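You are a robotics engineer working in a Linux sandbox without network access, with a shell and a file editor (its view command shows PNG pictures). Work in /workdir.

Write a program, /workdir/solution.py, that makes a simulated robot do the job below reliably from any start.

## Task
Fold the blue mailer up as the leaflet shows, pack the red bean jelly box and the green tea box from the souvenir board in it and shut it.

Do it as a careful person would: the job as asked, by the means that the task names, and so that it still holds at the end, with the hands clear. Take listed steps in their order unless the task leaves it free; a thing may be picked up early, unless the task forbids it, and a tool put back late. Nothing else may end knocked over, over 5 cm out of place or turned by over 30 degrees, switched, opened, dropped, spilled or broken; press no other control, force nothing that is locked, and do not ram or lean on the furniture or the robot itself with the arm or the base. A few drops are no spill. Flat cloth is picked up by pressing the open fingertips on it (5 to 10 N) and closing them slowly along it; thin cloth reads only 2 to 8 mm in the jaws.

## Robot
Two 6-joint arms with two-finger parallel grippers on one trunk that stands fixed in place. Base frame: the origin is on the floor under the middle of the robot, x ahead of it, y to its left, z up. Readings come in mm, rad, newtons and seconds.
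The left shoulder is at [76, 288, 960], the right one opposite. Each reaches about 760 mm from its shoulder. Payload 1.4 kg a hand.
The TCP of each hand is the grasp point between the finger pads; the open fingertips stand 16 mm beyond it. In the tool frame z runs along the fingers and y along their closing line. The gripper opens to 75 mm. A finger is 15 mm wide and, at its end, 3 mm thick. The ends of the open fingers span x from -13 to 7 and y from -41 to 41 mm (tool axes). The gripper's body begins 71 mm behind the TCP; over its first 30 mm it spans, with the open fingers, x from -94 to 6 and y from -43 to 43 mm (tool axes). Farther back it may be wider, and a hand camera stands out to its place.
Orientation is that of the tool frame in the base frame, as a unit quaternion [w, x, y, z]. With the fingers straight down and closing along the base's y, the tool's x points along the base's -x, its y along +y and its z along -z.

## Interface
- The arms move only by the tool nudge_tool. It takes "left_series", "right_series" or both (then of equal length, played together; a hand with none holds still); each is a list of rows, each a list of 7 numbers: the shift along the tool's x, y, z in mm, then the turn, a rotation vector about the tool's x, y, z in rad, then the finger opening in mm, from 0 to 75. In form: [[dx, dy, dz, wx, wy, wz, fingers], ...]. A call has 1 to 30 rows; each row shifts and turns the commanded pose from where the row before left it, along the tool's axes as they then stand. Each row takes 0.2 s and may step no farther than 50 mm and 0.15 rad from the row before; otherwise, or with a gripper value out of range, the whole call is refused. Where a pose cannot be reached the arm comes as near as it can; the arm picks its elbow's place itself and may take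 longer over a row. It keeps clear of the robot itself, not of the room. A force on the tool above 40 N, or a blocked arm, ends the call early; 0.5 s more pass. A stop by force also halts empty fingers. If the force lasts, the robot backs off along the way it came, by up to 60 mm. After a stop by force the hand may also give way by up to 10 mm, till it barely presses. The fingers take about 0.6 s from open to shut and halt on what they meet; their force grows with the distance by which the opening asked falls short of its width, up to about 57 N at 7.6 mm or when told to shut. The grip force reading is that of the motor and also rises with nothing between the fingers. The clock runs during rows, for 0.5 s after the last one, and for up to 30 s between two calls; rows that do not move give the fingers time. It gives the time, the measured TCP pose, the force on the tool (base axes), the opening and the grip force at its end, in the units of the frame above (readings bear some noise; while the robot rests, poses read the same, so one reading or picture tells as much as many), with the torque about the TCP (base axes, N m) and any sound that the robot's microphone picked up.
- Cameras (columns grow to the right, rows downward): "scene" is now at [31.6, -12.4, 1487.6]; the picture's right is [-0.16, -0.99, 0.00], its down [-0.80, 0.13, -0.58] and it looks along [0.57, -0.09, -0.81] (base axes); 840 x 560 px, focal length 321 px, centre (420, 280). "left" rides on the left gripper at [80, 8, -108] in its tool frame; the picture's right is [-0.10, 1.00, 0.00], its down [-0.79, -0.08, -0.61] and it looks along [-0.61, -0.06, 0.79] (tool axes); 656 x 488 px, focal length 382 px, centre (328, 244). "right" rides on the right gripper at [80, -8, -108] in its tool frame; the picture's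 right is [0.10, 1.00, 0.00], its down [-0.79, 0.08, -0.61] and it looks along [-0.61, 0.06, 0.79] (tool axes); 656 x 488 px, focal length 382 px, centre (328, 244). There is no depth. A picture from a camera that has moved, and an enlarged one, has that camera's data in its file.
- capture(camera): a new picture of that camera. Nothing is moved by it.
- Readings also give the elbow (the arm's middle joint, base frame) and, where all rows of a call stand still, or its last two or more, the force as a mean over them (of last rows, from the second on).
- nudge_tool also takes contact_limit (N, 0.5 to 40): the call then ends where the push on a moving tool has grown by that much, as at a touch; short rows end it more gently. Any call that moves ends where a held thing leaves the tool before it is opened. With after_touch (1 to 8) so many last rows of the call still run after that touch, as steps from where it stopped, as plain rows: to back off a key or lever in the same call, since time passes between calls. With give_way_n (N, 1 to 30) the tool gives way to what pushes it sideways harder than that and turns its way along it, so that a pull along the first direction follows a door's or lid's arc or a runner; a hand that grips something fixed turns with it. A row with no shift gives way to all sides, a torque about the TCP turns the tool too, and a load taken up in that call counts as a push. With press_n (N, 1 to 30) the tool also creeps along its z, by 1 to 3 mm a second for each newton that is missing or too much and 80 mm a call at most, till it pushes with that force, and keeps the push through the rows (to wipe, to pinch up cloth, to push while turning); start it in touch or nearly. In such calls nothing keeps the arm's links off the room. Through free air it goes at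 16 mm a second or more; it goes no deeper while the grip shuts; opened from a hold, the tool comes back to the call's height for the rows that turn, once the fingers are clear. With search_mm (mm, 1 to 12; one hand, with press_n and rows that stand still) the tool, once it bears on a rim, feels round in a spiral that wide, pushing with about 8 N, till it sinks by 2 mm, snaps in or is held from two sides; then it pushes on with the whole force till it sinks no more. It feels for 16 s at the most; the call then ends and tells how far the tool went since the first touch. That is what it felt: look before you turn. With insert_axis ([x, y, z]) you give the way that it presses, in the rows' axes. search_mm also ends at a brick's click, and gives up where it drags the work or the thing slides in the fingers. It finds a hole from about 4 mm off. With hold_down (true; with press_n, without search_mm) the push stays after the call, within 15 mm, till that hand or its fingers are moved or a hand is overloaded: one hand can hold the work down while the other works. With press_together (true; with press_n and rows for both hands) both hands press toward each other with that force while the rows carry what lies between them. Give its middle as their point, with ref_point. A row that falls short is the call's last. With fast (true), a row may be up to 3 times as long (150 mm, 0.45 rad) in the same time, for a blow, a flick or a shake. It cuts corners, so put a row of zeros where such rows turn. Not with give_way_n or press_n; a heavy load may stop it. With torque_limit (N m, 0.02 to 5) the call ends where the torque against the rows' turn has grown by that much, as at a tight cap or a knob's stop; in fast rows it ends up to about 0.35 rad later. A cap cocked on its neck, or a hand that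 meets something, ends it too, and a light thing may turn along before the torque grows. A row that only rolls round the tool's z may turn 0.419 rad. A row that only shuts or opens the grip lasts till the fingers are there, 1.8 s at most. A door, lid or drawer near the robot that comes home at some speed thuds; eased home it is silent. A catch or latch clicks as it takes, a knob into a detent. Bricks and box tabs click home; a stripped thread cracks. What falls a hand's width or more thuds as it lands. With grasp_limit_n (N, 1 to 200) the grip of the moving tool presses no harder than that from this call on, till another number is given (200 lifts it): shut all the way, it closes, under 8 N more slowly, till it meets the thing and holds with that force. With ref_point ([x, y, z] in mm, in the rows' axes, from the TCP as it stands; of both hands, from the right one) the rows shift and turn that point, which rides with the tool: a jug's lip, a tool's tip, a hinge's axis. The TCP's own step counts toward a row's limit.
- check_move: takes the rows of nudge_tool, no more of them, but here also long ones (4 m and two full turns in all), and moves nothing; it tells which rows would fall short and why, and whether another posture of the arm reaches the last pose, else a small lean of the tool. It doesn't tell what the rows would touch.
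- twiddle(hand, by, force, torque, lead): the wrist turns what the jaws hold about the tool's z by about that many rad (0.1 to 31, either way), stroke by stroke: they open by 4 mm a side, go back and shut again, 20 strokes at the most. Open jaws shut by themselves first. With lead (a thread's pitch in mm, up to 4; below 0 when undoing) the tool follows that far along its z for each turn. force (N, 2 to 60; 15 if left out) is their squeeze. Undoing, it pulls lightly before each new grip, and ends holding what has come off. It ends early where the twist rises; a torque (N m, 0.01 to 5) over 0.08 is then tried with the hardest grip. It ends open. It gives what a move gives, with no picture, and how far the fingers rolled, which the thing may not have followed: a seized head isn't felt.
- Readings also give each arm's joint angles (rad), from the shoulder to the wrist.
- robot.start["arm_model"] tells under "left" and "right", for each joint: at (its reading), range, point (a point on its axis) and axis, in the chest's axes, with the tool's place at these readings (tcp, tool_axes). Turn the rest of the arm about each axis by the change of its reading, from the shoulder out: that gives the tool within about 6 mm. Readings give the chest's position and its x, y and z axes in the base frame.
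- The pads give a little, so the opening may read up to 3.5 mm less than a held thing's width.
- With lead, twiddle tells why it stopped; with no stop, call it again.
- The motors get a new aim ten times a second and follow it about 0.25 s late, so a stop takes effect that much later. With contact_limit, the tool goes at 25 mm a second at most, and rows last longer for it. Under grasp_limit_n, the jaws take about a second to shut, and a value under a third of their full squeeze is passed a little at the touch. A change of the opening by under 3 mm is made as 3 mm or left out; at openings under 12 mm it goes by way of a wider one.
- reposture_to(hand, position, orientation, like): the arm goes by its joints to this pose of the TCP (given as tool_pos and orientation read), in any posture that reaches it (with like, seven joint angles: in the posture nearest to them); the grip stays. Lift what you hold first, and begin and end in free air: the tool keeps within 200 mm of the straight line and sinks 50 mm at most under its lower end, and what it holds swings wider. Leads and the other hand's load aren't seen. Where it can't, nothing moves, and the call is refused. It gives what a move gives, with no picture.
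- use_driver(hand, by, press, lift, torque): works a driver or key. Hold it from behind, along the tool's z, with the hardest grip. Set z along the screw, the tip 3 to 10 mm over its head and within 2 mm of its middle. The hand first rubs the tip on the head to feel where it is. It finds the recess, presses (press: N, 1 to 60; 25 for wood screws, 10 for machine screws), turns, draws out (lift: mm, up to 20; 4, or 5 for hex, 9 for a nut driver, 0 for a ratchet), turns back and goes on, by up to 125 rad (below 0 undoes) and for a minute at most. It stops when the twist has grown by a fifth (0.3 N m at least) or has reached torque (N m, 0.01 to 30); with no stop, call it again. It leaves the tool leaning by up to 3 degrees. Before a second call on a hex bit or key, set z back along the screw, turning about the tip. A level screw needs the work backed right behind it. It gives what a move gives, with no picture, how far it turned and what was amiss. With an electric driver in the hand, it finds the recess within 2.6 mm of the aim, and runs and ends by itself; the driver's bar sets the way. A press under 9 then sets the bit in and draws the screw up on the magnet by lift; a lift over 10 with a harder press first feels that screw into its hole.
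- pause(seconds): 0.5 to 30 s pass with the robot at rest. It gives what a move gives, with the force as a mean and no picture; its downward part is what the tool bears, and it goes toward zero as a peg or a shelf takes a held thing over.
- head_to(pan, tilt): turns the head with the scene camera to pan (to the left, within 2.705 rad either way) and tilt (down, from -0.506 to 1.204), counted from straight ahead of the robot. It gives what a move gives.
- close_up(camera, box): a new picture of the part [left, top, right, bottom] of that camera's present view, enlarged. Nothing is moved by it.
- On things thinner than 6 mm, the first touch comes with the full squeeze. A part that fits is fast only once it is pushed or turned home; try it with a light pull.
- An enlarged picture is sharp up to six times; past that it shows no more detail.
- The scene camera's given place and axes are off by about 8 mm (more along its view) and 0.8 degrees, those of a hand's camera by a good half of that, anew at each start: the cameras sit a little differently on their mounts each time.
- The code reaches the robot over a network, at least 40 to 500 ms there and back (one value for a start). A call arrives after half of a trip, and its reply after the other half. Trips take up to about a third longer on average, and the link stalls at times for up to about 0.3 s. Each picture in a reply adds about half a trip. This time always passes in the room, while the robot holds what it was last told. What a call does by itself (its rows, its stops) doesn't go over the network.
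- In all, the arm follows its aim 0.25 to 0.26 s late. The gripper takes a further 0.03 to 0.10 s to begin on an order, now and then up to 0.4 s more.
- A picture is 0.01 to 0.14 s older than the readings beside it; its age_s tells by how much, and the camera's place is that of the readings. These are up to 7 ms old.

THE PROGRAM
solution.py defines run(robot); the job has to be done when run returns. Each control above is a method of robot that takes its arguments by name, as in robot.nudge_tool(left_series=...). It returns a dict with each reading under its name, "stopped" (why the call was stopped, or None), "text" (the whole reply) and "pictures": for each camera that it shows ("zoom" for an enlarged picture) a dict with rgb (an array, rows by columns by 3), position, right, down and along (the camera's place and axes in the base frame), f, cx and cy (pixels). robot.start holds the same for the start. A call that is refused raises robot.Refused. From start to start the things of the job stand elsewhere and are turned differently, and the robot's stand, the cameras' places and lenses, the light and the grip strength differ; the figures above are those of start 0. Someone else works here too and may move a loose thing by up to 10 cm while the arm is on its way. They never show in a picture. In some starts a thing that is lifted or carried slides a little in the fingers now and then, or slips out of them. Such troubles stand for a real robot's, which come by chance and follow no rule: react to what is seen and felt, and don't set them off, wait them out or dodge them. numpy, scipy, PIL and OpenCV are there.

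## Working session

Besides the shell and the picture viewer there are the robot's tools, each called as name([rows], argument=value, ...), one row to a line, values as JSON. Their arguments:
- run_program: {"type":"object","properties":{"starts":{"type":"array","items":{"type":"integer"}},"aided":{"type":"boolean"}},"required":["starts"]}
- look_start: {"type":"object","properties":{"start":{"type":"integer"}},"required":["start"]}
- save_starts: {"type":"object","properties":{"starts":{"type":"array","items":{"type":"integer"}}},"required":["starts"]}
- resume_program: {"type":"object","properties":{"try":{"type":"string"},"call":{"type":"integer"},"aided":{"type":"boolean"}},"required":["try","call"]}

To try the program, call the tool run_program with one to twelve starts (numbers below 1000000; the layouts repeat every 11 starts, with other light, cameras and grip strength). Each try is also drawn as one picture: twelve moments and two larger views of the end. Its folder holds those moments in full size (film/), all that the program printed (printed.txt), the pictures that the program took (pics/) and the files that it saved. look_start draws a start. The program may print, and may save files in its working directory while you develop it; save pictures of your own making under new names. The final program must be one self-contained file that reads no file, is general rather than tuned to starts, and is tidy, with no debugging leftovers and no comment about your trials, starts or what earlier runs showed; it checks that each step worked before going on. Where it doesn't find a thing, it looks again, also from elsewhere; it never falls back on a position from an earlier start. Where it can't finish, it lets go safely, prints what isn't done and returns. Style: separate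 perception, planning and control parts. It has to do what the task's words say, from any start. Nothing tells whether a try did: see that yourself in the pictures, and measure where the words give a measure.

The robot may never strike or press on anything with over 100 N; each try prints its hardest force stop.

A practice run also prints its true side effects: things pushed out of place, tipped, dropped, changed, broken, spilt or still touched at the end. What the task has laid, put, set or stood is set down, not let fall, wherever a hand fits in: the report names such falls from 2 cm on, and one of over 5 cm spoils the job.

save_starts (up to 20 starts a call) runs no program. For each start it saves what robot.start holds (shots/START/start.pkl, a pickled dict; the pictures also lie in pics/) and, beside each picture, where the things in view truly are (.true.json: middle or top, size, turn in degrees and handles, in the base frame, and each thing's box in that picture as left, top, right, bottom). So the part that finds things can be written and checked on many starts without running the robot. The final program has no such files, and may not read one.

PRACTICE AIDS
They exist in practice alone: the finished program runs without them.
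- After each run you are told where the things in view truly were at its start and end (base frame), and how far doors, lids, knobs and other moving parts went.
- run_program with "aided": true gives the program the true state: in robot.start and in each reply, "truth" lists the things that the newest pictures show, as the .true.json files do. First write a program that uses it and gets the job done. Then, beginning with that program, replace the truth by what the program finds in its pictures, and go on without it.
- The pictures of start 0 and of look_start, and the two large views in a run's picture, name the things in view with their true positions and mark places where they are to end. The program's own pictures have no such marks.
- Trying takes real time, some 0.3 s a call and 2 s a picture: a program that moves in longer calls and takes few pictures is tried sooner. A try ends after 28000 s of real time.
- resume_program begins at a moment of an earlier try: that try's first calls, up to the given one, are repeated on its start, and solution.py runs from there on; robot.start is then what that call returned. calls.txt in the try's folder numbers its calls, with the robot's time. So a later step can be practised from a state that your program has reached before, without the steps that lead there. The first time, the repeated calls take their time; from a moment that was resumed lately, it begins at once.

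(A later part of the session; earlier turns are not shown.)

```bash
cd /workdir && wc -l src/*.py && cat src/55_planner.py
```

```text
   107 src/10_geometry.py
   159 src/20_mailer.py
   165 src/30_arm.py
   149 src/40_vision.py
    59 src/42_scene.py
    67 src/43_goods.py
   199 src/44_tracker.py
   126 src/46_eyes.py
   356 src/50_room.py
   369 src/55_planner.py
   202 src/60_body.py
    51 src/62_hands.py
   318 src/66_skills.py
   227 src/80_job.py
  2554 total
SET = 0.6                   # the share of a bend that a crease keeps when it is held for a while
RAISE, PACK = "raise the flap ", "pack the "
OVERBEND = 148
UPRIGHT = 88
TUCK_BENT = {"lid": 14, "tuck": 65}
BERTH = 29                  # how far from the mailer's middle each box is to lie
PLACES = {"front": (-60, -30, 30, 60), "tuck": (-40, 0, 40), "wing": (0,), "fear": (0,)}       # for the jaws, along a crease
# How a side wall is rolled: angles of its three creases, the fingertip's radius, the tool's angle, opening and push.
ROLL = np.array([(50, 0, 0, 52, 65, 0, 0), (70, 8, 8, 52, 68, 20, 1), (90, 12, 10, 52, 72, 45, 2),
                 (90, 40, 12, 53, 75, 62, 2), (90, 68, 12, 54, 76, 72, 2), (90, 92, 14, 54, 78, 70, 3),
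                 (90, 95, 30, 55, 82, 61, 4), (90, 95, 48, 56, 86, 49, 5), (90, 95, 62, 57, 90, 35, 5)])
# Stations: where before the robot (x, y, turn) both arms get at the mailer best, and what may be tried round them.
FACING, BROADSIDE, ASLANT = (420, 130, -28), (410, 100, -89), (405, 120, -62)
DETOURS = np.array(list(product(range(-45, 106, 15), range(-150, 201, 25), range(-28, 29, 7))))
DETOUR_SCALE = np.array([50, 90, 14])


def cheapest(routes):
    return min(routes, key=lambda route: route.cost, default=NO_ROUTE)


class Straddles:
    """The ways to set the jaws across a flap: places along its crease, leans in its plane, and either finger inside."""

    def __init__(self, name, places, leans):
        self.name = name
        self.along, self.lean, self.flip = np.array(list(product(places, leans, SIDES)), float).T
        self.axes = np.array([turn(Z, lean) @ axes_from(-Y, y=Z * flip) for lean, flip in zip(self.lean, self.flip)])
        self.corner = TIP - np.outer(np.sign(self.axes[:, 1, 0].round(3)), X) * FINGER_EDGE
        self.cost = (self.lean / 15) ** 2

    def stop(self, mailer, radius, angle, tool, grip, push=NO_PUSH, inner=0.0, under=0.0):
        """The fingertips' leading corner, `inner` towards the inner finger, lies at a radius and angle from the crease.

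        The tool stands as if it held the flap at the angle `tool`.
        """
        return Stop(mailer.around(self.name, self.along, radius, angle, under),
                    mailer.crease(self.name).R @ turn(X, tool) @ self.axes, mailer.card(without=[self.name]),
                    grip, push, self.corner + np.outer(self.flip, Y) * inner)

    def astride(self, mailer, radius, angle, tool):
        """Two stops that bring the open jaws down over the edge of a flap, which may lie aslant between them."""
        slant = (LENGTH[self.name] - radius) * math.sin(math.radians(tool - angle))
        stop = self.stop(mailer, radius, angle, tool, round(abs(slant)) + 17, NO_PUSH, slant / 2)
        return [stop._replace(at=stop.at + Z * (LENGTH[self.name] - radius + 10)), stop]


def poke(mailer, name, along, angle, radius, under=5.0, force=0.0):
    """The stop at which the shut fingertips push a panel, which stands at an angle, square to its face."""
    shape = mailer.bent({name: angle})
    push = shape.crease(name).R @ turn(X, angle) @ Z * force
    shape = shape.loaded(name, shape.around(name, along, radius, angle), push)
    return Stop(shape.around(name, along, radius, angle, under), ANY_AXES, shape.card(), 0, push, BALL)


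class Planner:
    """Lists, for each thing that is done to a mailer `m`, the routes by which the hands can do it."""

    def __init__(self, room, arms, tries):
        self.room, self.arms, self.tries = room, arms, tries

    # Routes for either hand, and what the other hand does meanwhile.

    def held_routes(self, stops, cost):
        return [self.room.held_route(arm, stops, cost) for arm in self.arms.values()]

    def free_routes(self, stops):
        return [self.room.route(arm, stops) for arm in self.arms.values()]

    def with_holder(self, m, route, stops, spots, force=15):
        """Adds the other hand, pressing on one of the spots (x, y, cost), to a route."""
        if not math.isfinite(route.cost):
            return route
        solid, card = arm_solid(self.arms[route.hand], route.aims), swept(stops)
        points = [m.frame([x, y, RIM_HEIGHT if abs(x) == RIM else CARD + 4]) for x, y, _ in spots]
        holds = [self.room.press(self.arms[OTHER[route.hand]], point, force, card, solid) for point in points]
        costs = [hold.cost + spot[2] for hold, spot in zip(holds, spots)]
        return route._replace(cost=route.cost + min(costs), hold=holds[np.argmin(costs)].aims)

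    def poke_routes(self, m, stops, spots):
        return [self.with_holder(m, route, stops, spots) for route in self.free_routes(stops)]

    def with_rim_held(self, m, stops, cost, side):
        return [self.with_holder(m, route, stops, [(side * RIM, y, abs(y) / 20) for y in (20, 0, -20)], 13)
                for route in self.held_routes(stops, cost)]

    def with_front_held(self, m, route, stops, places=(-65, -45, -25, 25, 45, 65), force=12):
        """Adds the other hand, holding the front wall upright and down, to a route."""
        if not math.isfinite(route.cost):
            return route
        ways = Straddles("front", places, range(-60, 61, 10))
        now = m.angles["front"]
        points = swept(stops).points
        card = Card(points[m.frame.local(points)[:, 1] > -50], {})
        holds = ways.astride(m, 35, now, 85)
        holds += [ways.stop(m, 35, UPRIGHT, 85, 0), ways.stop(m, 35, UPRIGHT, UPRIGHT, 0, -Z * force)._replace(card=card)]
        holds += ways.astride(m, 35, max(now, 55), 85)[::-1]
        hold = self.room.held_route(self.arms[OTHER[route.hand]], holds, ways.cost / 8 + np.abs(ways.along) / 20,
                                    arm_solid(self.arms[route.hand], route.aims))
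        return route._replace(cost=route.cost + hold.cost, hold=hold.aims)

    # Where the mailer should stand, and how it gets there.

    def awkwardness(self, m, frames, spare):
        """Costs for the mailer's standing over the table's edge or close to other things."""
        overhang = np.array([max(0, spare - 5 - self.room.support(frame(OUTLINES["floor"]))) for frame in frames])
        gaps = self.room.clearances(m, frames)
        return np.where(gaps < spare / 2, np.inf, (overhang / 8) ** 2 + (np.maximum(0, 1.5 * spare - gaps) / 7) ** 2)

    def better_way(self, m, step, cost):
        """The way to a place near the step's station at which it costs clearly less, or None."""
        frames = [Frame([x, y, self.room.table], turn(Z, yaw)) for x, y, yaw in step.station + DETOURS]
        detours = DETOURS / DETOUR_SCALE
        costs = (detours ** 2).sum(1) + self.awkwardness(m, frames, 22)
        best, best_way, planned = cost - 2, None, 0
        while costs.min() + 4 < min(best, 40) and planned < (12 if best_way else 30):
            k = np.argmin(costs)
            detour, way = self.room.slide_way(m, frames[k])
            if way:
                total = costs[k] + detour + cheapest(step.routes(m.moved(frames[k]), *step.arguments)).cost
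                best, best_way = min((best, best_way), (total, way), key=lambda plan: plan[0])
            planned += 1 if way else 0.3
            costs[np.linalg.norm(detours - detours[k], axis=1) < 0.55] = np.inf
        return best_way

    def slide_routes(self, m, name, frames):
        ways = Straddles(name, PLACES[name.rstrip("LR")], range(-45, 46, 15))
        now, r = m.angles[name], LENGTH[name] - 22
        routes = []
        for first, last in sorted({(max(now, a), max(now, b)) for a in (42, 62, 80) for b in (42, 65, 88)}):
            stops = ways.astride(m, r, now, first)
            stops += [ways.stop(m.moved(frame), r, angle, angle, 0, -Z * 2)
                      for frame, angle in zip(frames, np.linspace(first, last, len(frames)))]
            stops += ways.astride(m.moved(frames[-1]), r, max(now, rest_angle(max(first, last))), last)[::-1]
            cost = ways.cost / 2 + (first - now) ** 2 / 300 + (last - now) / 30 + np.linalg.norm(PANELS[name].hinge) / 40
            routes += self.held_routes(stops, cost)
        return routes

    def slide_route(self, m, way):
        """The route that slides the mailer along a way, or as much of it as one hold allows, and where it ends."""
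        plans = []
        for frames, fine in ((way[::3], 0), (way[:13:2], 12), (way[:7], 24)):
            route = cheapest(route for name in m.handles() for route in self.slide_routes(m, name, frames))
            plans.append((route.cost + fine, route, frames[-1]))
            if route.cost < 15:
                break
        return min(plans, key=lambda plan: plan[0])[1:]

    def next_handle(self, m):
        """The flat flap that is best raised for sliding the mailer by it."""
        def cost(name):
            if name in m.handles() or m.crease(name).R[2, 2] < 0.99:
                return math.inf
            return cheapest(self.prise_routes(m, name)).cost + HANDLES[name] + 4 * self.tries[RAISE + name]

        return min(HANDLES, key=cost)

    # The front and back walls and their ears.

    def prise_routes(self, m, name):
        ways = Straddles(name, PLACES[name.rstrip("LR")], range(-36, 37, 12))
        grip = min(75, LENGTH[name] + 10)
        push = -Z * 27 - m.crease(name).R[:, 1] * 4
        tried = self.tries[RAISE + name]
        dip = (-3.2, -4.7, -2.5, -6)[tried % 4]
        stops = [ways.stop(m, -7, 0, 90 + dip, grip, -Z * 2, grip / 2 + 1.5, -CARD / 2)]
        stops += [ways.stop(m, -7, 0, 90 + roll, grip - 7, push, grip / 2 - 1, -CARD / 2) for roll in (dip, 7, 16, 28, 42)]
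        cost = 2 * ways.cost + (tried > 1) * 4 * (ways.along != np.take(np.unique(ways.along), tried, mode="wrap"))
        return self.held_routes(stops, np.where([self.room.support(spot) > 5 for spot in stops[0].point], cost, np.inf))

    def lift_routes(self, m):
        ways = Straddles("tuck", PLACES["tuck"], range(-45, 46, 15))
        back, lid, tuck = (m.angles[name] for name in ("back", "lid", "tuck"))
        spots = [(x, y, -y / 30) for x in (-60, 0, 60) for y in (-40, -20)]
        routes = []
        for first, top in product((45, 70), (135, 125, 115)):
            stops = ways.astride(m, 36, tuck, max(tuck, first - back - lid))
            for angle, tool in np.linspace((back, max(back + lid + tuck, first)), (top, top - 10), 8):
                shape = m.bent({"back": angle, "lid": lid if angle == back else 0})
                bend = tool - angle - shape.angles["lid"]
                stops.append(ways.stop(shape, 36, bend, bend, 0, shape.panels["lid"].R[:, 1] * 6 * (angle > back)))
            stops += [ways.stop(m.bent({"back": angle}), 36, -10, -10, 0) for angle in (0.85 * top, 0.7 * top)]
            stops += ways.astride(m.bent({"back": SET * top, "lid": 0}), 36, 3, -5)[::-1]
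            cost = ways.cost / 2 + np.abs(ways.along) / 20 + (first - 45) / 15 + (135 - top) / 5
            routes += [self.with_holder(m, route, stops, spots) for route in self.held_routes(stops, cost)]
        return routes

    def front_routes(self, m):
        ways = Straddles("front", PLACES["front"], range(-36, 37, 12))
        now, top, r = m.angles["front"], 140, LENGTH["front"] - 16
        routes = []
        for first, turned in sorted({(max(now, a), b) for a in (40, 52, 64) for b in (130, 118)}):
            stops = ways.astride(m, r, now, first)
            stops += [ways.stop(m, r, angle, angle, 0, -Z * 3) for angle in np.linspace(first, turned, 6)]
            stops += [ways.stop(m, r, turned + (top - turned) * share, turned, 0, -Z * push, inner)
                      for share, push, inner in ((0.3, 4, -1), (0.65, 5, -3), (1, 7, -4))]
            stops += [ways.stop(m, r, top, turned, 20, NO_PUSH, -10, under) for under in (10, 75)]
            routes += self.held_routes(stops, ways.cost + (first - now) ** 2 / 400 + (130 - turned) / 4)
        return routes

    def back_routes(self, m, bend):
        now, routes = m.angles["back"], []
        places = [(now, 115, 30), (now, 115, 12)]
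        places += [(angle, r, 5, 2.5) for angle, r in zip(np.linspace(now + 5, 130, 4), (115, 115, 110, 90))]
        places += [(bend, 55, 5, 4), (120, 80, 8), (100, 100, 8), (88, 120, 16)]
        for x in (-55, 0, 55):
            spots = [(side * far, y, abs(side * far - x) / 30)
                     for side in SIDES for far, y in ((115, -30), (140, -44), (185, -38))]
            routes += self.poke_routes(m, [poke(m, "back", x, *place) for place in places], spots)
        return routes

    def true_routes(self, m, name):
        now, routes = m.angles[name], []
        for x, r in product((-70, 70), (52, 100) if name == "back" else (52,)):
            places = [(now, r, 25), (now, r, 10), ((now + 92) / 2, r, 5, 1), (92, r, 4, 330 / r), (88, r, 8), (85, r, 16)]
            stops = [poke(m, name, x, *place) for place in places]
            routes += self.poke_routes(m, stops, [(-50, 0, 0), (0, 0, 0), (50, 0, 0)])
        return routes

    def sweep_routes(self, m, name, to, rest):
        now, r = m.angles[name], LENGTH[name] - 10
        way, up = np.sign(to - now), np.sign(m.crease(name).R[2, 0])
        stops = [poke(m, name, -14 * up, now, radius, way * 14) for radius in (r + 25, r)]
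        stops += [poke(m, name, up * np.interp(angle, (0, 90), (-13, -6)), angle, r, way * 5, way * strength(name) / r)
                  for angle in np.linspace(now + way * 8, to, 2 + int(abs(to - now) / 25))]
        stops += [poke(m, name, 0, angle, r, way * under) for angle, under in (((to + rest) / 2, 8), (rest, 18))]
        return self.poke_routes(m, stops, [(-PANELS[name].outward[0] * x, 0, x / 100) for x in (0, 30, 60)])

    # The side walls.

    def raise_routes(self, m, side):
        places = [(16, radius, radius * math.tan(math.radians(16)) - 8) for radius in (150, 114)]
        places += [(angle, 120, 5, 1) for angle in (16, 35, 55, 75, 95)] + [(75, 120, 8), (52, 120, 16)]
        stops = [poke(m, "outer" + SUFFIX[side], 35 * side, *place) for place in places]
        return [self.with_front_held(m, route, stops, (-25 * side, -45 * side), 0) for route in self.free_routes(stops)]

    def roll_routes(self, m, side):
        outer, top, inner = (part + SUFFIX[side] for part in ("outer", "top", "inner"))
        ways = Straddles(inner, (-25, -12, 0, 12, 25), range(-48, 49, 8))
        now = [m.angles[name] for name in (outer, top, inner)]

        def stop(wall, strip, flap, radius, tool, grip, force=0, under=2):
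            shape = m.bent({outer: wall, top: strip, "front": UPRIGHT})
            push = (shape.crease(inner).R @ turn(X, flap) @ Z if flap < 30 else -Z) * force
            return ways.stop(shape, radius, flap, tool - wall - strip, grip, push, grip / 2 + 1, under)

        curl, curls = now[1] + now[2], ROLL[:, 1] + ROLL[:, 2]
        if curl < 45:
            stops = [stop(*now, 52, 66, 0, under=under) for under in (30, 12)]
            stops += [stop(*row) for row in ROLL[ROLL[:, 0] + curls > sum(now) + 15]]
        else:                                   # its creases are slack by now, so the outer finger must keep it upright
            stops = [stop(wall, *[min(curl, 107, 178 - wall) / 2] * 2, 54, 68 - 0.55 * (90 - wall), grip, under=5)
                     for wall, grip in ((min(now[0], 50), 75), (70, 62), (90, 61))]
            stops.insert(0, stops[0]._replace(at=stops[0].at + Z * min(curl, 107) / 2.5))
            stops += [stop(*row, round(0.82 * grip), force) for *row, grip, force in ROLL[curls > 100]]
        stops += [stop(90, 90, 90, radius, 90, 30, under=10) for radius in (56, -20)]
        routes = self.held_routes(stops, ways.cost / 4 + np.abs(ways.along) / 25)
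        if m.angles["outer" + SUFFIX[-side]] > 80:
            spots = [(-side * x, y, 0) for x in (30, 55, RIM) for y in (-25, 0)]
            return [self.with_holder(m, route, stops, spots, 12) for route in routes]
        return [self.with_front_held(m, route, stops) for route in routes]

    # The boxes.

    def berth(self, m, good, loose, packed):
        """Where in the mailer a box is to lie: beside the other one, or on it if that leaves no room."""
        if not packed:
            def cost(x):
                return sum(min(50, cheapest(self.pack_routes(m, box, (x if box is good else -x, 4, CARD))).cost)
                           for box in loose if box)

            return min(BERTH, -BERTH, key=cost), 4, CARD
        (other,) = packed
        side = -np.sign(other[:, 0].mean())
        x = max(BERTH, (side * other[:, 0]).max() + good.size[1] / 2 + 10)
        return (side * x, 4, CARD) if x + good.size[1] / 2 < 70 else (other[:, 0].mean(), 4, other[:, 2].max())

    def pack_routes(self, m, good, berth):
        holds = product((-12, 0, 12), range(-48, 49, 6), range(-20, 21, 10), (-8, 0, 8), SIDES, SIDES)
        along, lean, skew, tilt, flip, end = np.array(list(holds)).T
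        axes = turns(X, tilt) @ turns(Z, skew) @ turns(Y, lean + 180) @ turns(Z, 90 + 90 * flip)
        corner = TIP - np.outer(np.sign(axes[:, 2, 0].round(3)), X) * FINGER_EDGE - np.outer(np.abs(tilt) / 3, -Z)
        there = m.frame.R @ turns(Z, 90 * end)
        width = good.size[1]
        wide, lift = (width + 14, 90) if m.holds(good.frame.p) else (75, 60)

        def stop(foot, R, height, grip):
            return Stop(foot + along[:, None] * R[..., 0] + Z * (5 + height), R @ axes, m.card(), grip, NO_PUSH, corner)

        stops = [stop(good.frame.p, good.frame.R, height, grip) for height, grip in ((45, wide), (0, wide), (lift, width))]
        stops += [stop(m.frame(berth - Y * short), there, height, width + wider)
                  for short, height, wider in ((45, 92, 0), (5, 88, 0), (3, 30, 0), (0, 0, 0), (0, 0, 9), (0, 80, 9))]
        cost = (lean / 30) ** 2 + np.abs(along) / 10 + (skew / 10) ** 2 + np.abs(tilt) / 4
        bare = Room(self.room.table)
        bare.slack = self.room.slack

        def with_carry(arm):
            route = bare.held_route(arm, stops, cost)
            if not math.isfinite(route.cost):
                return route
            taken, lifted, gate = (aim.pose for aim in route.aims[1:4])
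            carry, _ = self.room.carry_way(arm, lifted, gate, m.card(), NOTHING, taken.local(good.skin()))
            return route._replace(cost=route.cost + carry / 15)

        return [with_carry(arm) for arm in self.arms.values()]

    # The lid.

    def open_routes(self, m):
        lid, tuck, routes = m.angles["lid"], m.angles["tuck"], []
        for side, tool in product(SIDES, (55, 35)):
            ways = Straddles("tuck", (side * 10, side * 30), range(-45, 46, 15))
            first = min(tuck, tool - lid)
            stops = ways.astride(m, 38, tuck, first)
            stops += [ways.stop(m.bent({"lid": a}), 38, b, b, 0) for a, b in np.linspace((lid, first), (-12, 15), 5)]
            stops += ways.astride(m.bent({"lid": 0}), 38, max(tuck, 5), 10)[::-1]
            routes += self.with_rim_held(m, stops, ways.cost / 4 + (55 - tool) / 8, side)
        return routes

    def wing_routes(self, m, name, to, rest):
        now, r = m.angles[name], LENGTH[name] - 10
        low = -16 * np.sign(m.crease(name).R[2, 0])
        stops = [poke(m, name, low, now, radius, 14) for radius in (r + 25, r)]
        stops += [poke(m, name, low, angle, r, 5, 1.8) for angle in np.linspace(now + 8, to, 2 + int((to - now) / 25))]
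        stops += [poke(m, name, low, angle, r, under) for angle, under in ((0.8 * to, 8), (rest, 18))]
        return [self.with_front_held(m, route, stops) for route in self.free_routes(stops)]

    def bend_routes(self, m):
        lid, tuck, routes = m.angles["lid"], m.angles["tuck"], []
        for side, tool in product(SIDES, (55, 42)):
            ways = Straddles("tuck", (side * 10, side * 30), range(-45, 46, 15))
            stops = ways.astride(m, 38, tuck, tuck)
            stops += [ways.stop(m.bent({"lid": a}), 38, b, b, 0)
                      for a, b in [*np.linspace((lid, tuck), (tool - 103, 103), 4), (tool - 56, 56)]]
            for ahead, bend, force, under in ((0, 58, 0, 4), (13, 70, 3, 2), (19, 85, 4, 2), (24, 100, 4, 2),
                                              (28, 112, 4, 2), (15, 66, 0, 10)):
                shape = m.bent({"lid": tool - 58 + ahead, "tuck": bend})
                stops.append(ways.stop(shape, 38, bend, 58 - ahead, 28, shape.panels["tuck"].R[:, 2] * force, -14, under))
            stops += [stops[-1]._replace(at=stops[-1].at + Z * 30)]
            routes += self.with_rim_held(m, stops, ways.cost / 4 + (55 - tool) / 8, side)
        route = cheapest(routes)
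        if math.isfinite(route.cost):           # the bent flap will bar the front wall, by which the mailer is slid
            route = route._replace(cost=route.cost + min(30, cheapest(self.tuck_routes(m.bent(TUCK_BENT))).cost))
        return [route]

    def tuck_routes(self, m):
        def stop(lid, tuck, slack, force=0, under=2, radius=35):
            shape = m.bent({"lid": lid, "tuck": tuck})
            _, y, z = turn(X, tuck) @ Y * radius + Y * 36
            grip, tool = min(75, math.hypot(y, z) + slack), max(least - lid, math.degrees(math.atan2(z, y)) - 90)
            return ways.stop(shape, radius, tuck, tool, grip, shape.panels["tuck"].R[:, 2] * force, grip / 2, under)

        now, routes = (m.angles["lid"], m.angles["tuck"]), []
        for side, least in product(SIDES, (-20, -8)):
            ways = Straddles("tuck", (side * 20, side * 40), range(-45, 46, 15))
            first = stop(*now, 16, 0, 6)
            stops = [first._replace(at=first.at + Z * 25), first]
            stops += [stop(a, b, 8, 3) for a, b in np.linspace(now, (45, 112), 4)[1:]]
            stops += [stop(57, 112, 6, 3), stop(68, 110, 6, 3), stop(74, 108, 6, 3, radius=30), stop(71, 104, 14, radius=30)]
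            stops += [stops[-1]._replace(at=stops[-1].at + Z * 35)]
            routes += self.with_rim_held(m, stops, ways.cost / 2 + (20 + least) / 10, side)
        return routes

    def shut_routes(self, m):
        stops = [poke(m, "lid", 0, m.angles["lid"], 90, under) for under in (25, 10)]
        stops += [poke(m.bent({"tuck": 90}), "lid", 0, 90, 90, under) for under in (5, 30)]
        return self.free_routes(stops)
```

```bash
cd /workdir && cat src/80_job.py && grep -n "def roll_side" -A55 src/66_skills.py
```

```text
# ---------------------------------------------------------------------------
# The job: look, and do the first thing that is not yet as the leaflet shows
# ---------------------------------------------------------------------------
TRIES = 7

Step = namedtuple("Step", "what station routes skill arguments", defaults=((),))


def survey(eyes, hands, mailer):
    """Calibrates both arms on the flat blank; returns the blank as the arms find it."""
    body, guess, sightings = eyes.body, mailer.frame, []
    for hand in body.nearest_hands(guess.p):
        for pose in survey_poses(body.arms[hand], hands.room, mailer, hands.solid(hand)):
            if body.arms[hand].solve(pose)[1] < 0.07:
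                continue
            hands.travel(hand, pose, 75, mailer)
            picture = eyes.hand_picture(hand)
            camera, information, share = register_blank(picture, mailer.frame.inverse() @ picture.camera,
                                                        (50, 40, 30, 20, 12, 8, 5, 3, 3), np.array([8.0, 15]))
            if share > 0.5:
                sightings.append(Sighting(hand, body.joints(hand), body.give(hand), picture.mount, camera, information))
                mailer = Mailer(calibrate(body.arms, sightings, guess))
        if sum(sighting.hand == hand for sighting in sightings) < 4:
            raise Trouble(f"the {hand} hand's camera did not find the mailer")
        hands.park(hand, mailer)
    return mailer


def get_ready(eyes, hands):
    """Finds the blank, calibrates the arms and the scene camera on it, and maps the table."""
    for hand in HANDS:
        hands.park(hand, Mailer(Frame()))
    seen = eyes.find_blank()
    before = eyes.view_of_blank(seen)
    hands.room = Room(seen.frame.p[2])
    hands.room.things = balls(map_table(eyes.whole, seen)[1] + Z * 25, 20)
    blank = survey(eyes, hands, seen)
    after = eyes.view_of_blank(seen)
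    card = seen.frame.local(seen.card().points)
    if not before or not after or np.abs(before.local(card) - after.local(card)).max() > 4:
        raise Trouble("the flat mailer did not lie still")
    eyes.align(blank.frame @ before.towards(after, 0.5))
    outline, rims = map_table(eyes.scene_picture(), blank)
    hands.room = Room(blank.frame.p[2], outline)
    hands.room.things = balls(rims + Z * 8, 0)
    return Job(eyes, hands, blank)


class Job(Skills):
    """Chooses each step from how the mailer and the boxes are seen to stand, so that a step that failed is done again."""

    def __init__(self, eyes, hands, mailer):
        super().__init__(eyes, hands, mailer)
        self.room, self.seen = hands.room, mailer
        self.loose = dict.fromkeys(GOODS)   # each box that is not packed, as last seen
        self.packed = {}                    # each packed box's corners in the mailer's frame
        self.back_set = 0.0                 # the back wall's best angle so far; it won't stay at a greater one
        self.tries, self.slides, self.dead_ends = Counter(), Counter(), Counter()
        self.plan = Planner(self.room, self.body.arms, self.tries)

    def look(self):
        self.clear()
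        self.mailer = self.seen = self.eyes.find_mailer(self.mailer, self.seen)
        self.back_set = max(self.back_set, self.mailer.angles["back"])
        self.latched = {side for side in self.latched if self.mailer.angles["outer" + SUFFIX[side]] > ROLLED}
        if len(self.latched) == 2:
            self.look_for_goods()

    def look_for_goods(self):
        m = self.mailer
        for name, last in list(self.loose.items()):
            if last and self.eyes.is_screened(last, m) and not self.tries[PACK + name]:
                continue
            likely = [m.frame.p, last.frame.p] if last else []
            good = self.eyes.find_good(name, likely, self.room.top(), m) or self.look_from_hands(name, likely)
            self.loose[name] = good
            if good and m.holds(good.frame.p):
                corners = m.frame.local(good.corners())
                leaves_room = corners[:, 1].min() > -47 and np.abs(corners[:, 0]).max() < 78        # for the lid's flaps
                if leaves_room or self.tries[PACK + name] > 3:
                    self.packed[name] = corners
                    del self.loose[name]

    def look_from_hands(self, name, likely):
        """Looks for a box with the hands' cameras, which also see into the mailer and behind it."""
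        m = self.mailer
        behind = m.frame.p + unit(m.frame.p * (X + Y)) * 150
        for spot in likely[::-1] + [behind, m.frame.p - Y * 300, m.frame.p + Y * 300]:
            for hand in self.body.nearest_hands(spot):
                with suppress(Trouble):
                    pose = viewpoint(self.body.arms[hand], self.room, m, self.hands.solid(hand), spot)
                    self.hands.travel(hand, pose, 75, m)
                    good = good_in(self.eyes.hand_picture(hand), name, self.room.top(), m)
                    self.clear()
                    if good:
                        return good
                    break

    def flap_step(self, name=None):
        """Raises a flap, or whichever is best for sliding the mailer by it."""
        station, name = FACING if name else None, name or self.plan.next_handle(self.mailer)
        return Step(RAISE + name, station, self.plan.prise_routes, self.prise, (name,))

    def wall_step(self):
        a, plan = self.mailer.angles, self.plan
        if not self.mailer.handles():
            return self.flap_step()
        if a["front"] <= RAISED:
            return self.flap_step("front")
        if a["tuck"] <= RAISED and a["back"] < 8:
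            return self.flap_step("tuck")
        if a["back"] < 40:
            return Step("lift the lid", FACING, plan.lift_routes, self.lift_lid)
        front = Step("fold up the front wall", FACING, plan.front_routes, self.fold_front)
        back = Step("fold up the back wall", FACING, plan.back_routes, self.fold_back, (OVERBEND,))
        if 71 < self.back_set < 86.5 and 0 < self.tries[back.what] < 3:     # its ears would stand too high for the side walls
            return back._replace(arguments=(OVERBEND + 5 * self.tries[back.what],))
        for wall, least, fold in (("front", 64, front), ("back", 71, back)):
            ear = max(wall[0] + "earL", wall[0] + "earR", key=a.get)
            if a[wall] < least and a[ear] < 55:
                flatten = Step("flatten the ear " + ear, FACING, plan.sweep_routes, self.sweep, (ear, -5, 10))
                return flatten if a[ear] > 20 + 5 * self.tries[flatten.what] else fold      # an ear would prop its wall up
            upright = Step(f"set the {wall} wall upright", BROADSIDE, plan.true_routes, self.true_up, (wall,))
            if a[wall] < least - 4 - 8 * self.tries[upright.what]:
                return upright

    def side_step(self, sides):
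        a, plan = self.mailer.angles, self.plan
        for name in (ear + SUFFIX[side] for ear in ("bear", "fear") for side in sides if a["outer" + SUFFIX[side]] < 30):
            if a[name] < 68:
                return Step("fold in the ear " + name, BROADSIDE, plan.sweep_routes, self.sweep, (name, 143, 87))
        side = min(sides, key=lambda side: (a["outer" + SUFFIX[side]] < 30, a["wing" + SUFFIX[side]] > 24))
        wing = "wing" + SUFFIX[side]
        if a[wing] > 24:                                                # it would be in the side wall's way
            return Step("bend back the lid's " + wing, BROADSIDE, plan.sweep_routes, self.sweep, (wing, -25, 12))
        if a["outer" + SUFFIX[side]] < 30:
            return Step("raise the side wall " + SUFFIX[side], BROADSIDE, plan.raise_routes, self.raise_side, (side,))
        roll = Step("roll the side wall " + SUFFIX[side], BROADSIDE, plan.roll_routes, self.roll_side, (side,))
        upright = Step("set the back wall upright", BROADSIDE, plan.true_routes, self.true_up, ("back",))
        sags = len(sides) == 2 and a["back"] < 86
        return upright if sags and self.tries[upright.what] < self.tries[roll.what] + 3 else roll

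    def pack_step(self):
        a, plan = self.mailer.angles, self.plan
        if a["lid"] > 14 and a["tuck"] < 52 and (self.loose or min(a["wingL"], a["wingR"]) < 60):
            return Step("open the lid", ASLANT, plan.open_routes, self.open_lid)
        for good in filter(None, self.loose.values()):
            berth = plan.berth(self.mailer, good, self.loose.values(), self.packed.values())
            return Step(PACK + good.name, ASLANT, plan.pack_routes, self.pack, (good, berth))
        if self.loose:
            raise Trouble("could not find the " + " or the ".join(self.loose))

    def lid_step(self):
        m, a, plan = self.mailer, self.mailer.angles, self.plan
        _, y, z = m.frame.local(m.around("tuck", 0, LENGTH["tuck"], a["tuck"]))
        if y > -56 and z < 66:                                          # the tuck flap's edge is behind the front wall
            shut = Step("shut the lid", None, plan.shut_routes, self.shut)
            return None if self.pressed_home and a["lid"] >= (87 if self.tries[shut.what] < 2 else 82) else shut
        for name in ("wingL", "wingR"):
            if a[name] < 86 and a["lid"] < 20:
                return Step("fold in the lid's " + name, ASLANT, plan.wing_routes, self.sweep, (name, 162, 98))
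        if a["tuck"] < 52:
            return Step("bend the tuck flap", ASLANT, plan.bend_routes, self.bend_tuck)
        return Step("tuck the lid in", ASLANT, plan.tuck_routes, self.tuck_in)

    def next_step(self):
        sides = [side for side in (-1, 1) if side not in self.latched]
        if sides:
            return len(sides) == 2 and self.wall_step() or self.side_step(sides)
        return self.pack_step() or self.lid_step()

    def attempt(self, step):
        """Does a step, or first slides the mailer to where the arms can do it."""
        m, slides = self.mailer, self.slides[step.what]
        self.room.slack = 6 * self.dead_ends[step.what]
        route = cheapest(step.routes(m, *step.arguments))
        cost = route.cost + self.plan.awkwardness(m, [m.frame], 0)[0]
        if step.station and cost > 8 + 2 * slides and slides < TRIES:
            way = self.plan.better_way(m, step, cost + 6 - 3 * slides)
            if way:
                self.slides[step.what] += 1
                route, end = self.plan.slide_route(m, way)
                return self.slide(route, end) if math.isfinite(route.cost) else self.attempt(self.flap_step())
        self.tries[step.what] += 1
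        if not math.isfinite(route.cost):
            self.dead_ends[step.what] += 1
            raise Trouble("no way was found")
        step.skill(route, *step.arguments)

    def work(self):
        self.look_for_goods()
        self.look()
        while step := self.next_step():
            if self.tries[step.what] >= TRIES:
                raise Trouble("could not " + step.what)
            try:
                self.attempt(step)
            except Trouble as trouble:
                print(f"Trying to {step.what}: {trouble}")
                self.jams[step.what] += "force" in str(trouble)
                self.let_go()
            self.look()

    def undone(self):
        parts = ["the mailer is not folded up"] * (len(self.latched) < 2)
        return ", ".join(parts + [f"the {name} is not packed" for name in self.loose] + ["the lid is not shut"])


def run(robot):
    body = Body(robot)
    eyes, hands = Eyes(body), Hands(body, Room(USUAL_TABLE + 60))
    job = Job(eyes, hands, Mailer(Frame()))
    try:
        for _ in range(3):
            try:
                job = get_ready(eyes, hands)
                break
            except Trouble as trouble:
                print(f"Trying to survey the flat mailer: {trouble}")
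        else:
            raise Trouble("could not survey the flat mailer")
        job.work()
        print("The mailer is folded up, packed and shut.")
    except (Trouble, robot.Refused) as trouble:
        job.let_go()
        job.clear()
        print(f"Gave up ({trouble}): {job.undone()}.")
204:    def roll_side(self, route, side):
205-        """Rolls a raised side wall over the ears and latches it."""
206-        body = self.body
207-        hand, aims = self.begin(route)
208-        body.clicked = False
209-        body.follow(hand, aims[1:-2], within=4)
210-        with suppress(Trouble):                 # in any case the jaws have to come off the wall straight up
211-            self.squeeze(hand, aims[-3], aims[-2].pose.shifted(-Z * 7))
212-        if body.clicked or self.mailer.angles["outer" + SUFFIX[side]] > ROLLED:
213-            self.latched.add(side)
214-        body.relax(hand)
215-        body.move({hand: [Aim(grip=30), aims[-2], aims[-1]]}, step=15, grasp_limit_n=200)
216-        rest = 90 if side in self.latched else SET * 90
217-        self.end(hand, {part + SUFFIX[side]: rest for part in ("outer", "top", "inner")} | {"front": UPRIGHT})
218-
219-    # The boxes.
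220-
221-    def pick(self, hand, aims, good):
222-        body = self.body
223-        self.hands.reach(hand, aims[0], self.mailer)
224-        body.settle(hand)
225-        trusted = self.mailer.holds(good.frame.p) or np.linalg.norm(good.frame.p - self.doubted) < 5
226-        if not trusted and not self.eyes.is_under_hand(hand, good):
227-            self.doubted = good.frame.p
228-            raise Trouble("the box is not where it was seen")
229-        body.follow(hand, aims[1:2], within=2)
230-        body.move({hand: [Aim(grip=min(aims[1].grip, max(good.size[1:]) + 14))]})
231-        body.move({hand: [Aim(grip=0)]}, wait=9, grasp_limit_n=6)
232-
233-    def check_held(self, hand, good):
234-        if not 12 < self.body.opening(hand) < max(good.size[1:]) + 10:
235-            raise Trouble("the box is not in the fingers as it should be")
236-
237-    def set_down(self, hand, pose):
238-        body = self.body
239-        body.move({hand: [Aim(pose), Aim(push=-Z * 3)]}, step=6)
240-        release = Aim(pose, min(75, body.opening(hand) + 10), NO_PUSH)
241-        body.move({hand: [release, Aim(), Aim(), Aim(pose.shifted(Z * 80))]}, step=10, grasp_limit_n=200)
242-
243-    def pack(self, route, good, _):
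244-        """Takes a box gently by its sides and sets it down in the mailer, or back where it was if it can't get there."""
245-        m, body = self.mailer, self.body
246-        _, hand, aims, _ = route
247-        self.pick(hand, aims, good)
248-        off = Frame(aims[1].pose.local(body.pose(hand).p) * (X + Z))
249-        taken, lifted, gate, over, low, berth = (aim.pose @ off for aim in aims[1:7])
250-        load = taken.local(good.skin())
251-        try:
252-            self.check_held(hand, good)
253-            body.move({hand: [Aim(lifted)]}, step=12, wait=2)
254-            self.check_held(hand, good)
255-            self.hands.carry(hand, gate, load, m)
256-            for pose in (over, low):
257-                self.check_held(hand, good)
258-                body.follow(hand, [Aim(pose)], within=2)
259-            self.check_held(hand, good)
```

```bash
cd /workdir && cat src/50_room.py
```

```text
# ---------------------------------------------------------------------------
# Planning: poses and ways that the arms reach without touching what they should not
# ---------------------------------------------------------------------------
RANDOM = np.random.default_rng(0)
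NO_PUSH = np.zeros(3)
NOTHING = np.zeros((0, 4))
BENCH_FRONT, BENCH_TOP = 165.0, 925.0           # the robot's own stand
FIELD_LOW, FIELD_HIGH, FIELD_STEP = np.array([-150, 0, -250]), np.array([155, 120, 70]), 2.5
# Where the way of a load may have its corner, from the middle of the straight way.
CORNERS = sorted(product(range(-160, 161, 40), range(-160, 161, 40), (0, 40, 90)), key=np.linalg.norm)

# Where the tool should truly be, its opening, and the force that its point `at` should exert (None: as before).
Aim = namedtuple("Aim", "pose grip push at", defaults=(None, None, None, None))
# The tool's point `at` is to be on `point`, with one of the given axes; card: the mailer's points at that moment.
Stop = namedtuple("Stop", "point axes card grip push at", defaults=(0, NO_PUSH, TIP))
Route = namedtuple("Route", "cost hand aims hold", defaults=((),))       # hold: aims of the other hand
NO_ROUTE = Route(math.inf, None, [])


def _all_axes():
    axes = []
    for tilt in range(0, 91, 10):
        count = max(1, round(30 * math.sin(math.radians(tilt))))
        for azimuth in np.arange(count) * 360 / count:
            lean = turn(turn(Z, azimuth) @ X, tilt) @ axes_from(-Z, x=X)
            axes += [lean @ turn(Z, roll) for roll in range(0, 360, 20)]
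    return np.array(axes)


ANY_AXES = _all_axes()


@lru_cache(maxsize=None)
def hand_field(opening):
    grid = np.stack(np.meshgrid(*(np.arange(a, b + 1, FIELD_STEP, dtype=np.float32) for a, b in zip(FIELD_LOW, FIELD_HIGH)),
                                indexing="ij"), -1)
    return hand_distance(grid, opening).astype(np.float32)


@lru_cache(maxsize=None)
def hand_skin(opening):
    shares = np.array([[1, 0], [0.5, 0.5], [0, 1]])
    return thinned(np.vstack([np.kron(np.kron(shares, shares), shares) @ hull for hull in hand_hulls(opening)]), 12)


def swept(stops):
    """The card at all these stops at once."""
    return Card(thinned(np.vstack([stop.card.points for stop in stops]), 8), stops[0].card.sheets)


def balls(centres, radius):
    return np.c_[centres, np.full(len(centres), radius)]


def arm_solid(arm, aims):
    """Balls (x, y, z, radius) that stand for an arm, and for its command, at all these aims."""
    parts = [NOTHING]
    for aim in aims:
        for pose in [aim.pose] + ([arm.led_pose(aim.pose, aim.push, aim.at)] if np.any(aim.push) else []):
            parts += [balls(pose(hand_skin(round(aim.grip))), 0),
                      balls(arm.postures(pose.p[None], pose.R[None])[2][0], arm.BALL_RADIUS)]
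    return thinned(np.vstack(parts), 14)


def hand_gaps(p, R, opening, points):
    """For each tool pose and point: its distance from the gripper, and how far it is behind the fingertips."""
    local = points.astype(np.float32) @ R.astype(np.float32) - (p[:, None] @ R).astype(np.float32)
    local[..., 1] = np.abs(local[..., 1])
    field = hand_field(5 * round(opening / 5))
    cell = [np.clip((local[..., k] - float(FIELD_LOW[k])) / FIELD_STEP + 0.5, 0, field.shape[k] - 1).astype(np.int32)
            for k in range(3)]
    return field[tuple(cell)], float(TIP[2]) - local[..., 2]


class Room:
    """The table top and what stands on it beside the mailer."""

    slack = 0               # how much farther than usual an arm may push the springy card aside

    def __init__(self, table, outline=((0, -900), (900, -900), (900, 900), (0, 900))):
        self.table, self.outline = table, np.array(outline, np.float32)
        self.things = NOTHING

    def top(self):
        return np.c_[self.outline, np.full(len(self.outline), self.table)]

    def support(self, points):
        """How far inside the table's edge these points lie, at least."""
        return min(cv2.pointPolygonTest(self.outline, (float(x), float(y)), True) for x, y, _ in np.atleast_2d(points))

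    def clearances(self, mailer, frames):
        """How far the mailer's low parts are from the things on the table when it stands at each of these frames."""
        card = mailer.frame.local(mailer.card().points)
        things = [frame.local(self.things[:, :3])[:, :2] for frame in frames]
        gaps = cKDTree(card[card[:, 2] < 45, :2]).query(things, distance_upper_bound=100)[0]
        return np.min(gaps - self.things[:, 3], axis=1, initial=100)

    def slide_way(self, mailer, goal):
        """Frames along which the mailer gets to a goal, round what lies in its way, and a cost for the detour."""
        start, shares = mailer.frame, np.linspace(0, 1, 19)
        first, last = self.clearances(mailer, [start, goal])
        wanted = np.interp(shares, (0, 0.3, 0.7, 1), np.minimum([first, 25, 25, last], 25))
        bows = [NO_PUSH] + [turn(Z, 45 * k) @ X * far for far in (30, 70, 120) for k in range(8)]
        leads = (0, 0.5, -0.5, 1, -1)           # how far the turn is ahead of the shift
        detours = [(np.linalg.norm(bow) / 25 + 1.5 * abs(lead), bow, lead) for bow in bows for lead in leads]
        best = math.inf, None
        for cost, bow, lead in sorted(detours, key=lambda detour: detour[0]):
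            if cost >= best[0]:
                break
            turned, shifted = (np.clip(shares * (1 + abs(lead)) - max(0, late), 0, 1) for late in (-lead, lead))
            way = [Frame(start.p + (goal.p - start.p) * b + bow * 4 * share * (1 - share), start.towards(goal, a).R)
                   for share, a, b in zip(shares, turned, shifted)]
            short = max(0, np.max(wanted - self.clearances(mailer, way)), 45 - self.support([frame.p for frame in way[3:]]))
            if short < 10 and cost + short / 2 < best[0]:
                best = cost + short / 2, way
        return best

    def strain(self, arm, p, R, opening, card, solid, berth=0.0, leeway=7):
        """Joint angles for tool poses, and a cost for nearing limits and obstacles (infinite where it won't do).

        The fingertips may touch the card and the table unless a berth is asked for.
        """
        q, margin, links = arm.postures(p, R)
        cost = np.where(margin > 0.06, (np.maximum(0, 0.25 - margin) / 0.1) ** 2, np.inf)
        across = -arm.side * q[:, 0]            # the elbow then nears the trunk
        cost += np.maximum(0, across - 0.7) ** 2
        for barred in arm.barred:
            cost += 3 * np.maximum(0, 1 - np.linalg.norm(q - barred, axis=1) / 0.3)

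        def charge(shortfall, most):
            live = np.isfinite(cost)
            if live.any():
                short = np.maximum(shortfall(p[live], R[live], links[live]).reshape(live.sum(), -1).max(1), 0)
                cost[live] += np.where(short < most, (short / 2) ** 2, np.inf)

        def wanted(back):
            return np.maximum(np.clip(0.16 * (back - 25), -4, 10), berth or -4)

        def table(p, R, links):
            corners = np.vstack(hand_hulls(opening))
            x, z = (p[:, k:k + 1] + R[:, k] @ corners.T for k in (0, 2))
            arm_x, _, arm_z = (links[:, arm.LOWER_ARM] - arm.BALL_RADIUS).transpose(2, 0, 1)
            return np.c_[self.table + wanted(TIP[2] - corners[:, 2]) - z, np.minimum(BENCH_FRONT - x, BENCH_TOP - z),
                         self.table + 10 - arm_z, np.minimum(BENCH_FRONT - arm_x, BENCH_TOP - arm_z) + 18]

        def own_arm(p, R, links):
            return 55 - hand_distance((links[:, arm.UPPER_ARM] - p[:, None]) @ R, opening)

        def links_near(points, radius):
            tree = cKDTree(points)
            reach = arm.BALL_RADIUS + radius + 12
            return lambda p, R, links: reach - tree.query(links, distance_upper_bound=reach)[0]

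        def near(points):
            return points[np.linalg.norm(points[:, :3] - p.mean(0), axis=1) < 270 + np.ptp(p, axis=0).max()]

        def hand_card(p, R, links):
            gap, back = hand_gaps(p, R, opening, near(card.points))
            return wanted(back) - gap

        def pierced(p, R, links):
            ends = p[:, None] + (FINGER_LINES + np.sign(FINGER_LINES) * Y * opening / 2) @ R.transpose(0, 2, 1)
            through = np.zeros(len(p), bool)
            for name, frame in card.sheets.items():
                a, b = frame.local(ends).reshape(len(p), -1, 2, 3).transpose(2, 0, 1, 3)
                pose, line = np.nonzero(a[..., 2] * b[..., 2] < 0)
                a, b = a[pose, line], b[pose, line]
                through[pose[inside(PANELS[name].outline, a + (b - a) * a[:, 2:] / (a - b)[:, 2:])]] = True
            return through * 10.0

        def hand_solid(p, R, links):
            return 14 + near(solid)[:, 3] - hand_gaps(p, R, opening, near(solid)[:, :3])[0]

        solid = np.vstack([solid, self.things])
        checks = [table, own_arm, pierced] + [links_near(solid[solid[:, 3] == r, :3], r) for r in set(solid[:, 3])]
        for check in checks + [hand_solid] * bool(len(near(solid))):
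            charge(check, leeway)
        for check in [links_near(card.points, 0)] + [hand_card] * bool(len(near(card.points))):
            charge(check, leeway + self.slack)
        return q, cost

    def route(self, arm, stops, solid=NOTHING):
        """Chooses the tool's axes at each stop so that the arm is strained and turned least."""
        layers = []
        for earlier, stop in zip([None] + stops, stops):
            p = stop.point - stop.axes @ stop.at
            q, cost = self.strain(arm, p, stop.axes, stop.grip, stop.card, solid)
            live = np.flatnonzero(np.isfinite(cost))
            q, cost, axes, p, before = q[live], cost[live], stop.axes[live], p[live], None
            if layers and len(live):
                q0, cost0, axes0, p0, _ = layers[-1]
                swing = np.degrees(np.arccos(np.clip((axes.reshape(-1, 9) @ axes0.reshape(-1, 9).T - 1) / 2, -1, 1)))
                near = (swing < 30) & (axes[..., 2] @ axes0[..., 2].T > 0.955) & (np.abs(q[:, 5:] - q0[:, 5]) < 1)
                total = cost0 + np.where(near, (swing / 25) ** 2, np.inf)
                i, j = np.nonzero(np.isfinite(total))
                total[i, j] += self.brush((p0[j], axes0[j], earlier.card.points), (p[i], axes[i], stop.card.points), stop)
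                cost, before = cost + total.min(1), total.argmin(1)
            if not np.isfinite(cost).any():
                return Route(math.inf, arm.hand, [])
            layers.append((q, cost, axes, p, before))
        aims, k = [], np.argmin(cost)
        for stop, (_, _, axes, p, before) in zip(stops[::-1], layers[::-1]):
            aims.insert(0, Aim(Frame(p[k], axes[k]), stop.grip, stop.push, stop.at))
            k = None if before is None else before[k]
        return Route(float(cost.min()), arm.hand, aims)

    @staticmethod
    def brush(starts, ends, stop):
        """Costs for the card's coming near the gripper behind the fingertips on moves from stop to stop."""
        near = np.linalg.norm(stop.card.points - stop.point, axis=1) < 190
        near &= stop.card.points[:, 2] > stop.point[2]
        short = 0
        for share in (0.25, 0.5, 0.75):
            p, R, points = (a + (b - a) * share for a, b in zip(starts, ends))
            gap, back = hand_gaps(p, R / np.linalg.norm(R, axis=1, keepdims=True), stop.grip, points[near])
            short = np.maximum(short, np.max(np.minimum(0.4 * (back - 30), 22) - gap, axis=1, initial=0))
        return (short / 9) ** 3

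    def held_route(self, arm, stops, cost, solid=NOTHING):
        """Like route, for a hand that keeps one of several holds throughout; each hold has a cost of its own."""
        cost, places = np.array(cost, float), []
        for k, stop in enumerate(stops):
            places.append(stop.point - (stop.axes @ stop.at[..., None])[..., 0])
            cost[arm.postures(places[k], stop.axes)[1] <= 0.06] = np.inf
            if not np.isfinite(cost).any():
                return Route(math.inf, arm.hand, [])
        for stop, p in zip(stops, places):
            live = np.isfinite(cost)
            cost[live] += self.strain(arm, p[live], stop.axes[live], stop.grip, stop.card, solid)[1]
            if not np.isfinite(cost).any():
                return Route(math.inf, arm.hand, [])
        k = np.argmin(cost)
        return Route(float(cost[k]), arm.hand, [Aim(Frame(p[k], stop.axes[k]), stop.grip, stop.push, stop.at[k])
                                                for stop, p in zip(stops, places)])

    def press(self, arm, point, force, card, solid):
        """The route on which the shut fingertips press down on a point, as hard as the arm's command may lead."""
        p = point - ANY_AXES @ BALL
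        _, cost = self.strain(arm, p, ANY_AXES, 0, card, solid)
        steepest = np.argsort(cost + ANY_AXES[:, 2, 2])[:40]
        tries = [(k, share) for k in steepest for share in (1, 0.8, 0.6) if np.isfinite(cost[k])]
        if not tries or self.support(point) < 8:
            return Route(math.inf, arm.hand, [])
        aims = [Aim(Frame(p[k], ANY_AXES[k]), 0, -Z * force * share, BALL) for k, share in tries]
        led = [arm.led_pose(aim.pose, aim.push, BALL) for aim in aims]
        cost = np.array([cost[k] + 15 * (1 - share) + 0.3 * ANY_AXES[k, 2, 2] for k, share in tries])
        cost += Room(0).strain(arm, *stacked(led), 0, Card(card.points[:0], {}), solid)[1] / 4
        return Route(float(cost.min()), arm.hand, [aims[np.argmin(cost)]])

    def standoff(self, arm, pose, opening, card, solid):
        """A pose in free air from which a straight move leads to this one."""
        back = -pose.R[:, 2]
        ways = [unit(a * back + b * Z + side) for a, b in ((1, 0), (1, 1), (0, 1), (0.2, 0.2))
                for side in [NO_PUSH] + [turn(Z, k * 45) @ X * 0.6 for k in range(8)]]
        shifts = np.array([way * length for length in (30, 50, 75, 12) for way in ways] + [NO_PUSH])
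        R = np.repeat(pose.R[None], len(shifts), 0)
        cost = np.arange(len(shifts)) / 50
        for share, berth in zip(np.arange(1, 9) / 8, (0, 2, 4, 6, 7, 8, 8, 16)):
            cost += np.minimum(self.strain(arm, pose.p + shifts * share, R, opening, card, solid, berth, 50)[1], 1000)
        return pose.shifted(shifts[np.argmin(cost)])

    def carry_way(self, arm, start, end, card, solid, load):
        """A cost, and poses along which a load (points in the tool's frame) is carried low, level and clear."""
        around, shares = cKDTree(np.vstack([card.points, solid[:, :3]])), np.linspace(0, 1, 25)
        yaw = math.degrees(to_rotvec(end.R @ start.R.T)[2])
        best = math.inf, None
        for corner, angle in product(CORNERS, (yaw, yaw - math.copysign(360, yaw))):
            p = start.p + np.outer(shares, end.p - start.p) + np.outer(1 - np.abs(2 * shares - 1), corner)
            R = turns(Z, shares * angle) @ start.R
            cost = np.linalg.norm(corner) / 20 + corner[2] / 8
            if cost < best[0] and arm.postures(p, R)[1].min() > 0.06:
                gaps = around.query(p[:, None] + load @ R.transpose(0, 2, 1), distance_upper_bound=28)[0].min(1)
                cost += np.sum(np.maximum(0, 28 - gaps) ** 2) / 8
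                if cost < best[0] and gaps.min() > min(15, gaps[0], gaps[-1]) - 3:
                    cost += self.strain(arm, p, R, 0, card, solid, 22, 22)[1].sum()
                    best = min(best, (cost, list(map(Frame, p[2::2], R[2::2]))), key=lambda plan: plan[0])
        return best

    def way(self, arm, start, end, opening, card, solid):
        """Poses between which the joints can go straight from one pose to another through free air."""
        ends = [arm.postures(pose.p[None], pose.R[None])[0][0] for pose in (start, end)]
        scale = np.array([450, 450, 400, 250, 180, 120])
        cramped = np.minimum(self.strain(arm, *stacked([start, end]), opening, card, solid, 12, 30)[1], 60)

        def length(a, b):
            return np.linalg.norm((a - b) * scale, axis=-1)

        def free_share(a, b, berth):
            qs = np.linspace(a, b, 3 + int(length(a, b) / 16))[1:-1]
            p, R = stacked([arm.true_pose(q) for q in qs])
            from_ends = np.array([length(qs, q) for q in ends])
            midway = from_ends.min(0) > 70
            allowed = 10 + cramped @ np.clip(1.5 - from_ends / 80, 0, 1)
            blocked = np.zeros(len(qs), bool)
            for part, wanted in ((midway, berth), (~midway, 12)):
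                if part.any():
                    blocked[part] = self.strain(arm, p[part], R[part], opening, card, solid, wanted, 30)[1] > allowed[part]
            return np.argmax(blocked) / (len(qs) + 1) if blocked.any() else 1

        trees = [[[q]] for q in ends]          # two trees of branches grow towards each other
        for k in range(700):
            berth = 28 if k < 120 else 14
            mine, theirs = trees[k % 2], trees[1 - k % 2]
            branch = mine[0]
            if k:
                pose = arm.true_pose(mine[RANDOM.integers(len(mine))][-1] if k > 30 else branch[0])
                pose = pose.shifted(Z * RANDOM.uniform(0, 130) - pose.R[:, 2] * RANDOM.uniform(0, 90))
                q = arm.postures(pose.p[None], pose.R[None])[0][0] + RANDOM.normal(0, min(15 + k, 110), 6) / scale
                q = np.clip(q + (theirs[0][0] - q) * RANDOM.uniform() ** 2, arm.LOW + 0.2, arm.HIGH - 0.2)
                branch = min(mine, key=lambda branch: length(branch[-1], q))
                share = free_share(branch[-1], q, berth) - 0.15
                if share * length(branch[-1], q) < 20:
                    continue
                branch = branch + [branch[-1] + (q - branch[-1]) * share]
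                mine.append(branch)
            other = min(theirs, key=lambda other: length(other[-1], branch[-1]))
            if free_share(branch[-1], other[-1], berth) == 1:
                way = (branch + other[::-1])[::1 if k % 2 == 0 else -1]
                for i in range(len(way) - 2, 0, -1):
                    if free_share(way[i - 1], way[i + 1], berth) == 1:
                        del way[i]
                return [arm.true_pose(q) for q in way[1:-1]] + [end]
        raise Trouble(f"the {arm.hand} arm has no free way")


def viewpoint(arm, room, mailer, solid, spot):
    """A pose in which a hand's camera looks down on a spot."""
    gaze = ANY_AXES @ GAZE
    p = spot - gaze * 320 - ANY_AXES @ EYE
    cost = room.strain(arm, p, ANY_AXES, 75, mailer.card(), solid, 45)[1] + 20 * (1 + gaze[:, 2])
    if cost.min() > 10:
        raise Trouble(f"the {arm.hand} hand cannot look there")
    return Frame(p[cost.argmin()], ANY_AXES[cost.argmin()])


def survey_poses(arm, room, mailer, solid, count=10):
    """Postures, as unlike as can be, in which a hand's camera sees the flat blank."""
    rng = np.random.default_rng(1)
    R = ANY_AXES[rng.integers(len(ANY_AXES), size=40000)]
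    p = mailer.frame(rng.uniform([-220, -150, 70], [220, 170, 180], (len(R), 3)))
    eye, gaze = p + R @ EYE, R @ GAZE
    seen = mailer.frame.local(eye + gaze * (room.table - eye[:, 2:]) / np.minimum(gaze[:, 2:], -0.01))
    good = (gaze[:, 2] < -0.5) & (np.abs(seen[:, 0]) < 120) & (np.abs(seen[:, 1] - 20) < 90)
    q, cost = room.strain(arm, p[good], R[good], 75, mailer.card(), solid, 45)
    q = q[(cost < 1.5) & (q[:, 2] < 2.45)]
    if len(q) < count:
        raise Trouble(f"the {arm.hand} hand cannot look at the mailer")
    chosen = [q[np.argmin(np.linalg.norm(q[:, 4:], axis=1))]]
    while len(chosen) < count:
        chosen.append(q[np.argmax(np.linalg.norm((q[:, None] - chosen) * [2, 2, 2, 1, 1, 0.6], axis=2).min(1))])
    tour = [chosen.pop(0)]
    while chosen:
        tour.append(chosen.pop(int(np.argmin(np.abs(np.array(chosen) - tour[-1]).max(1)))))
    return [arm.true_pose(q) for q in tour]
```

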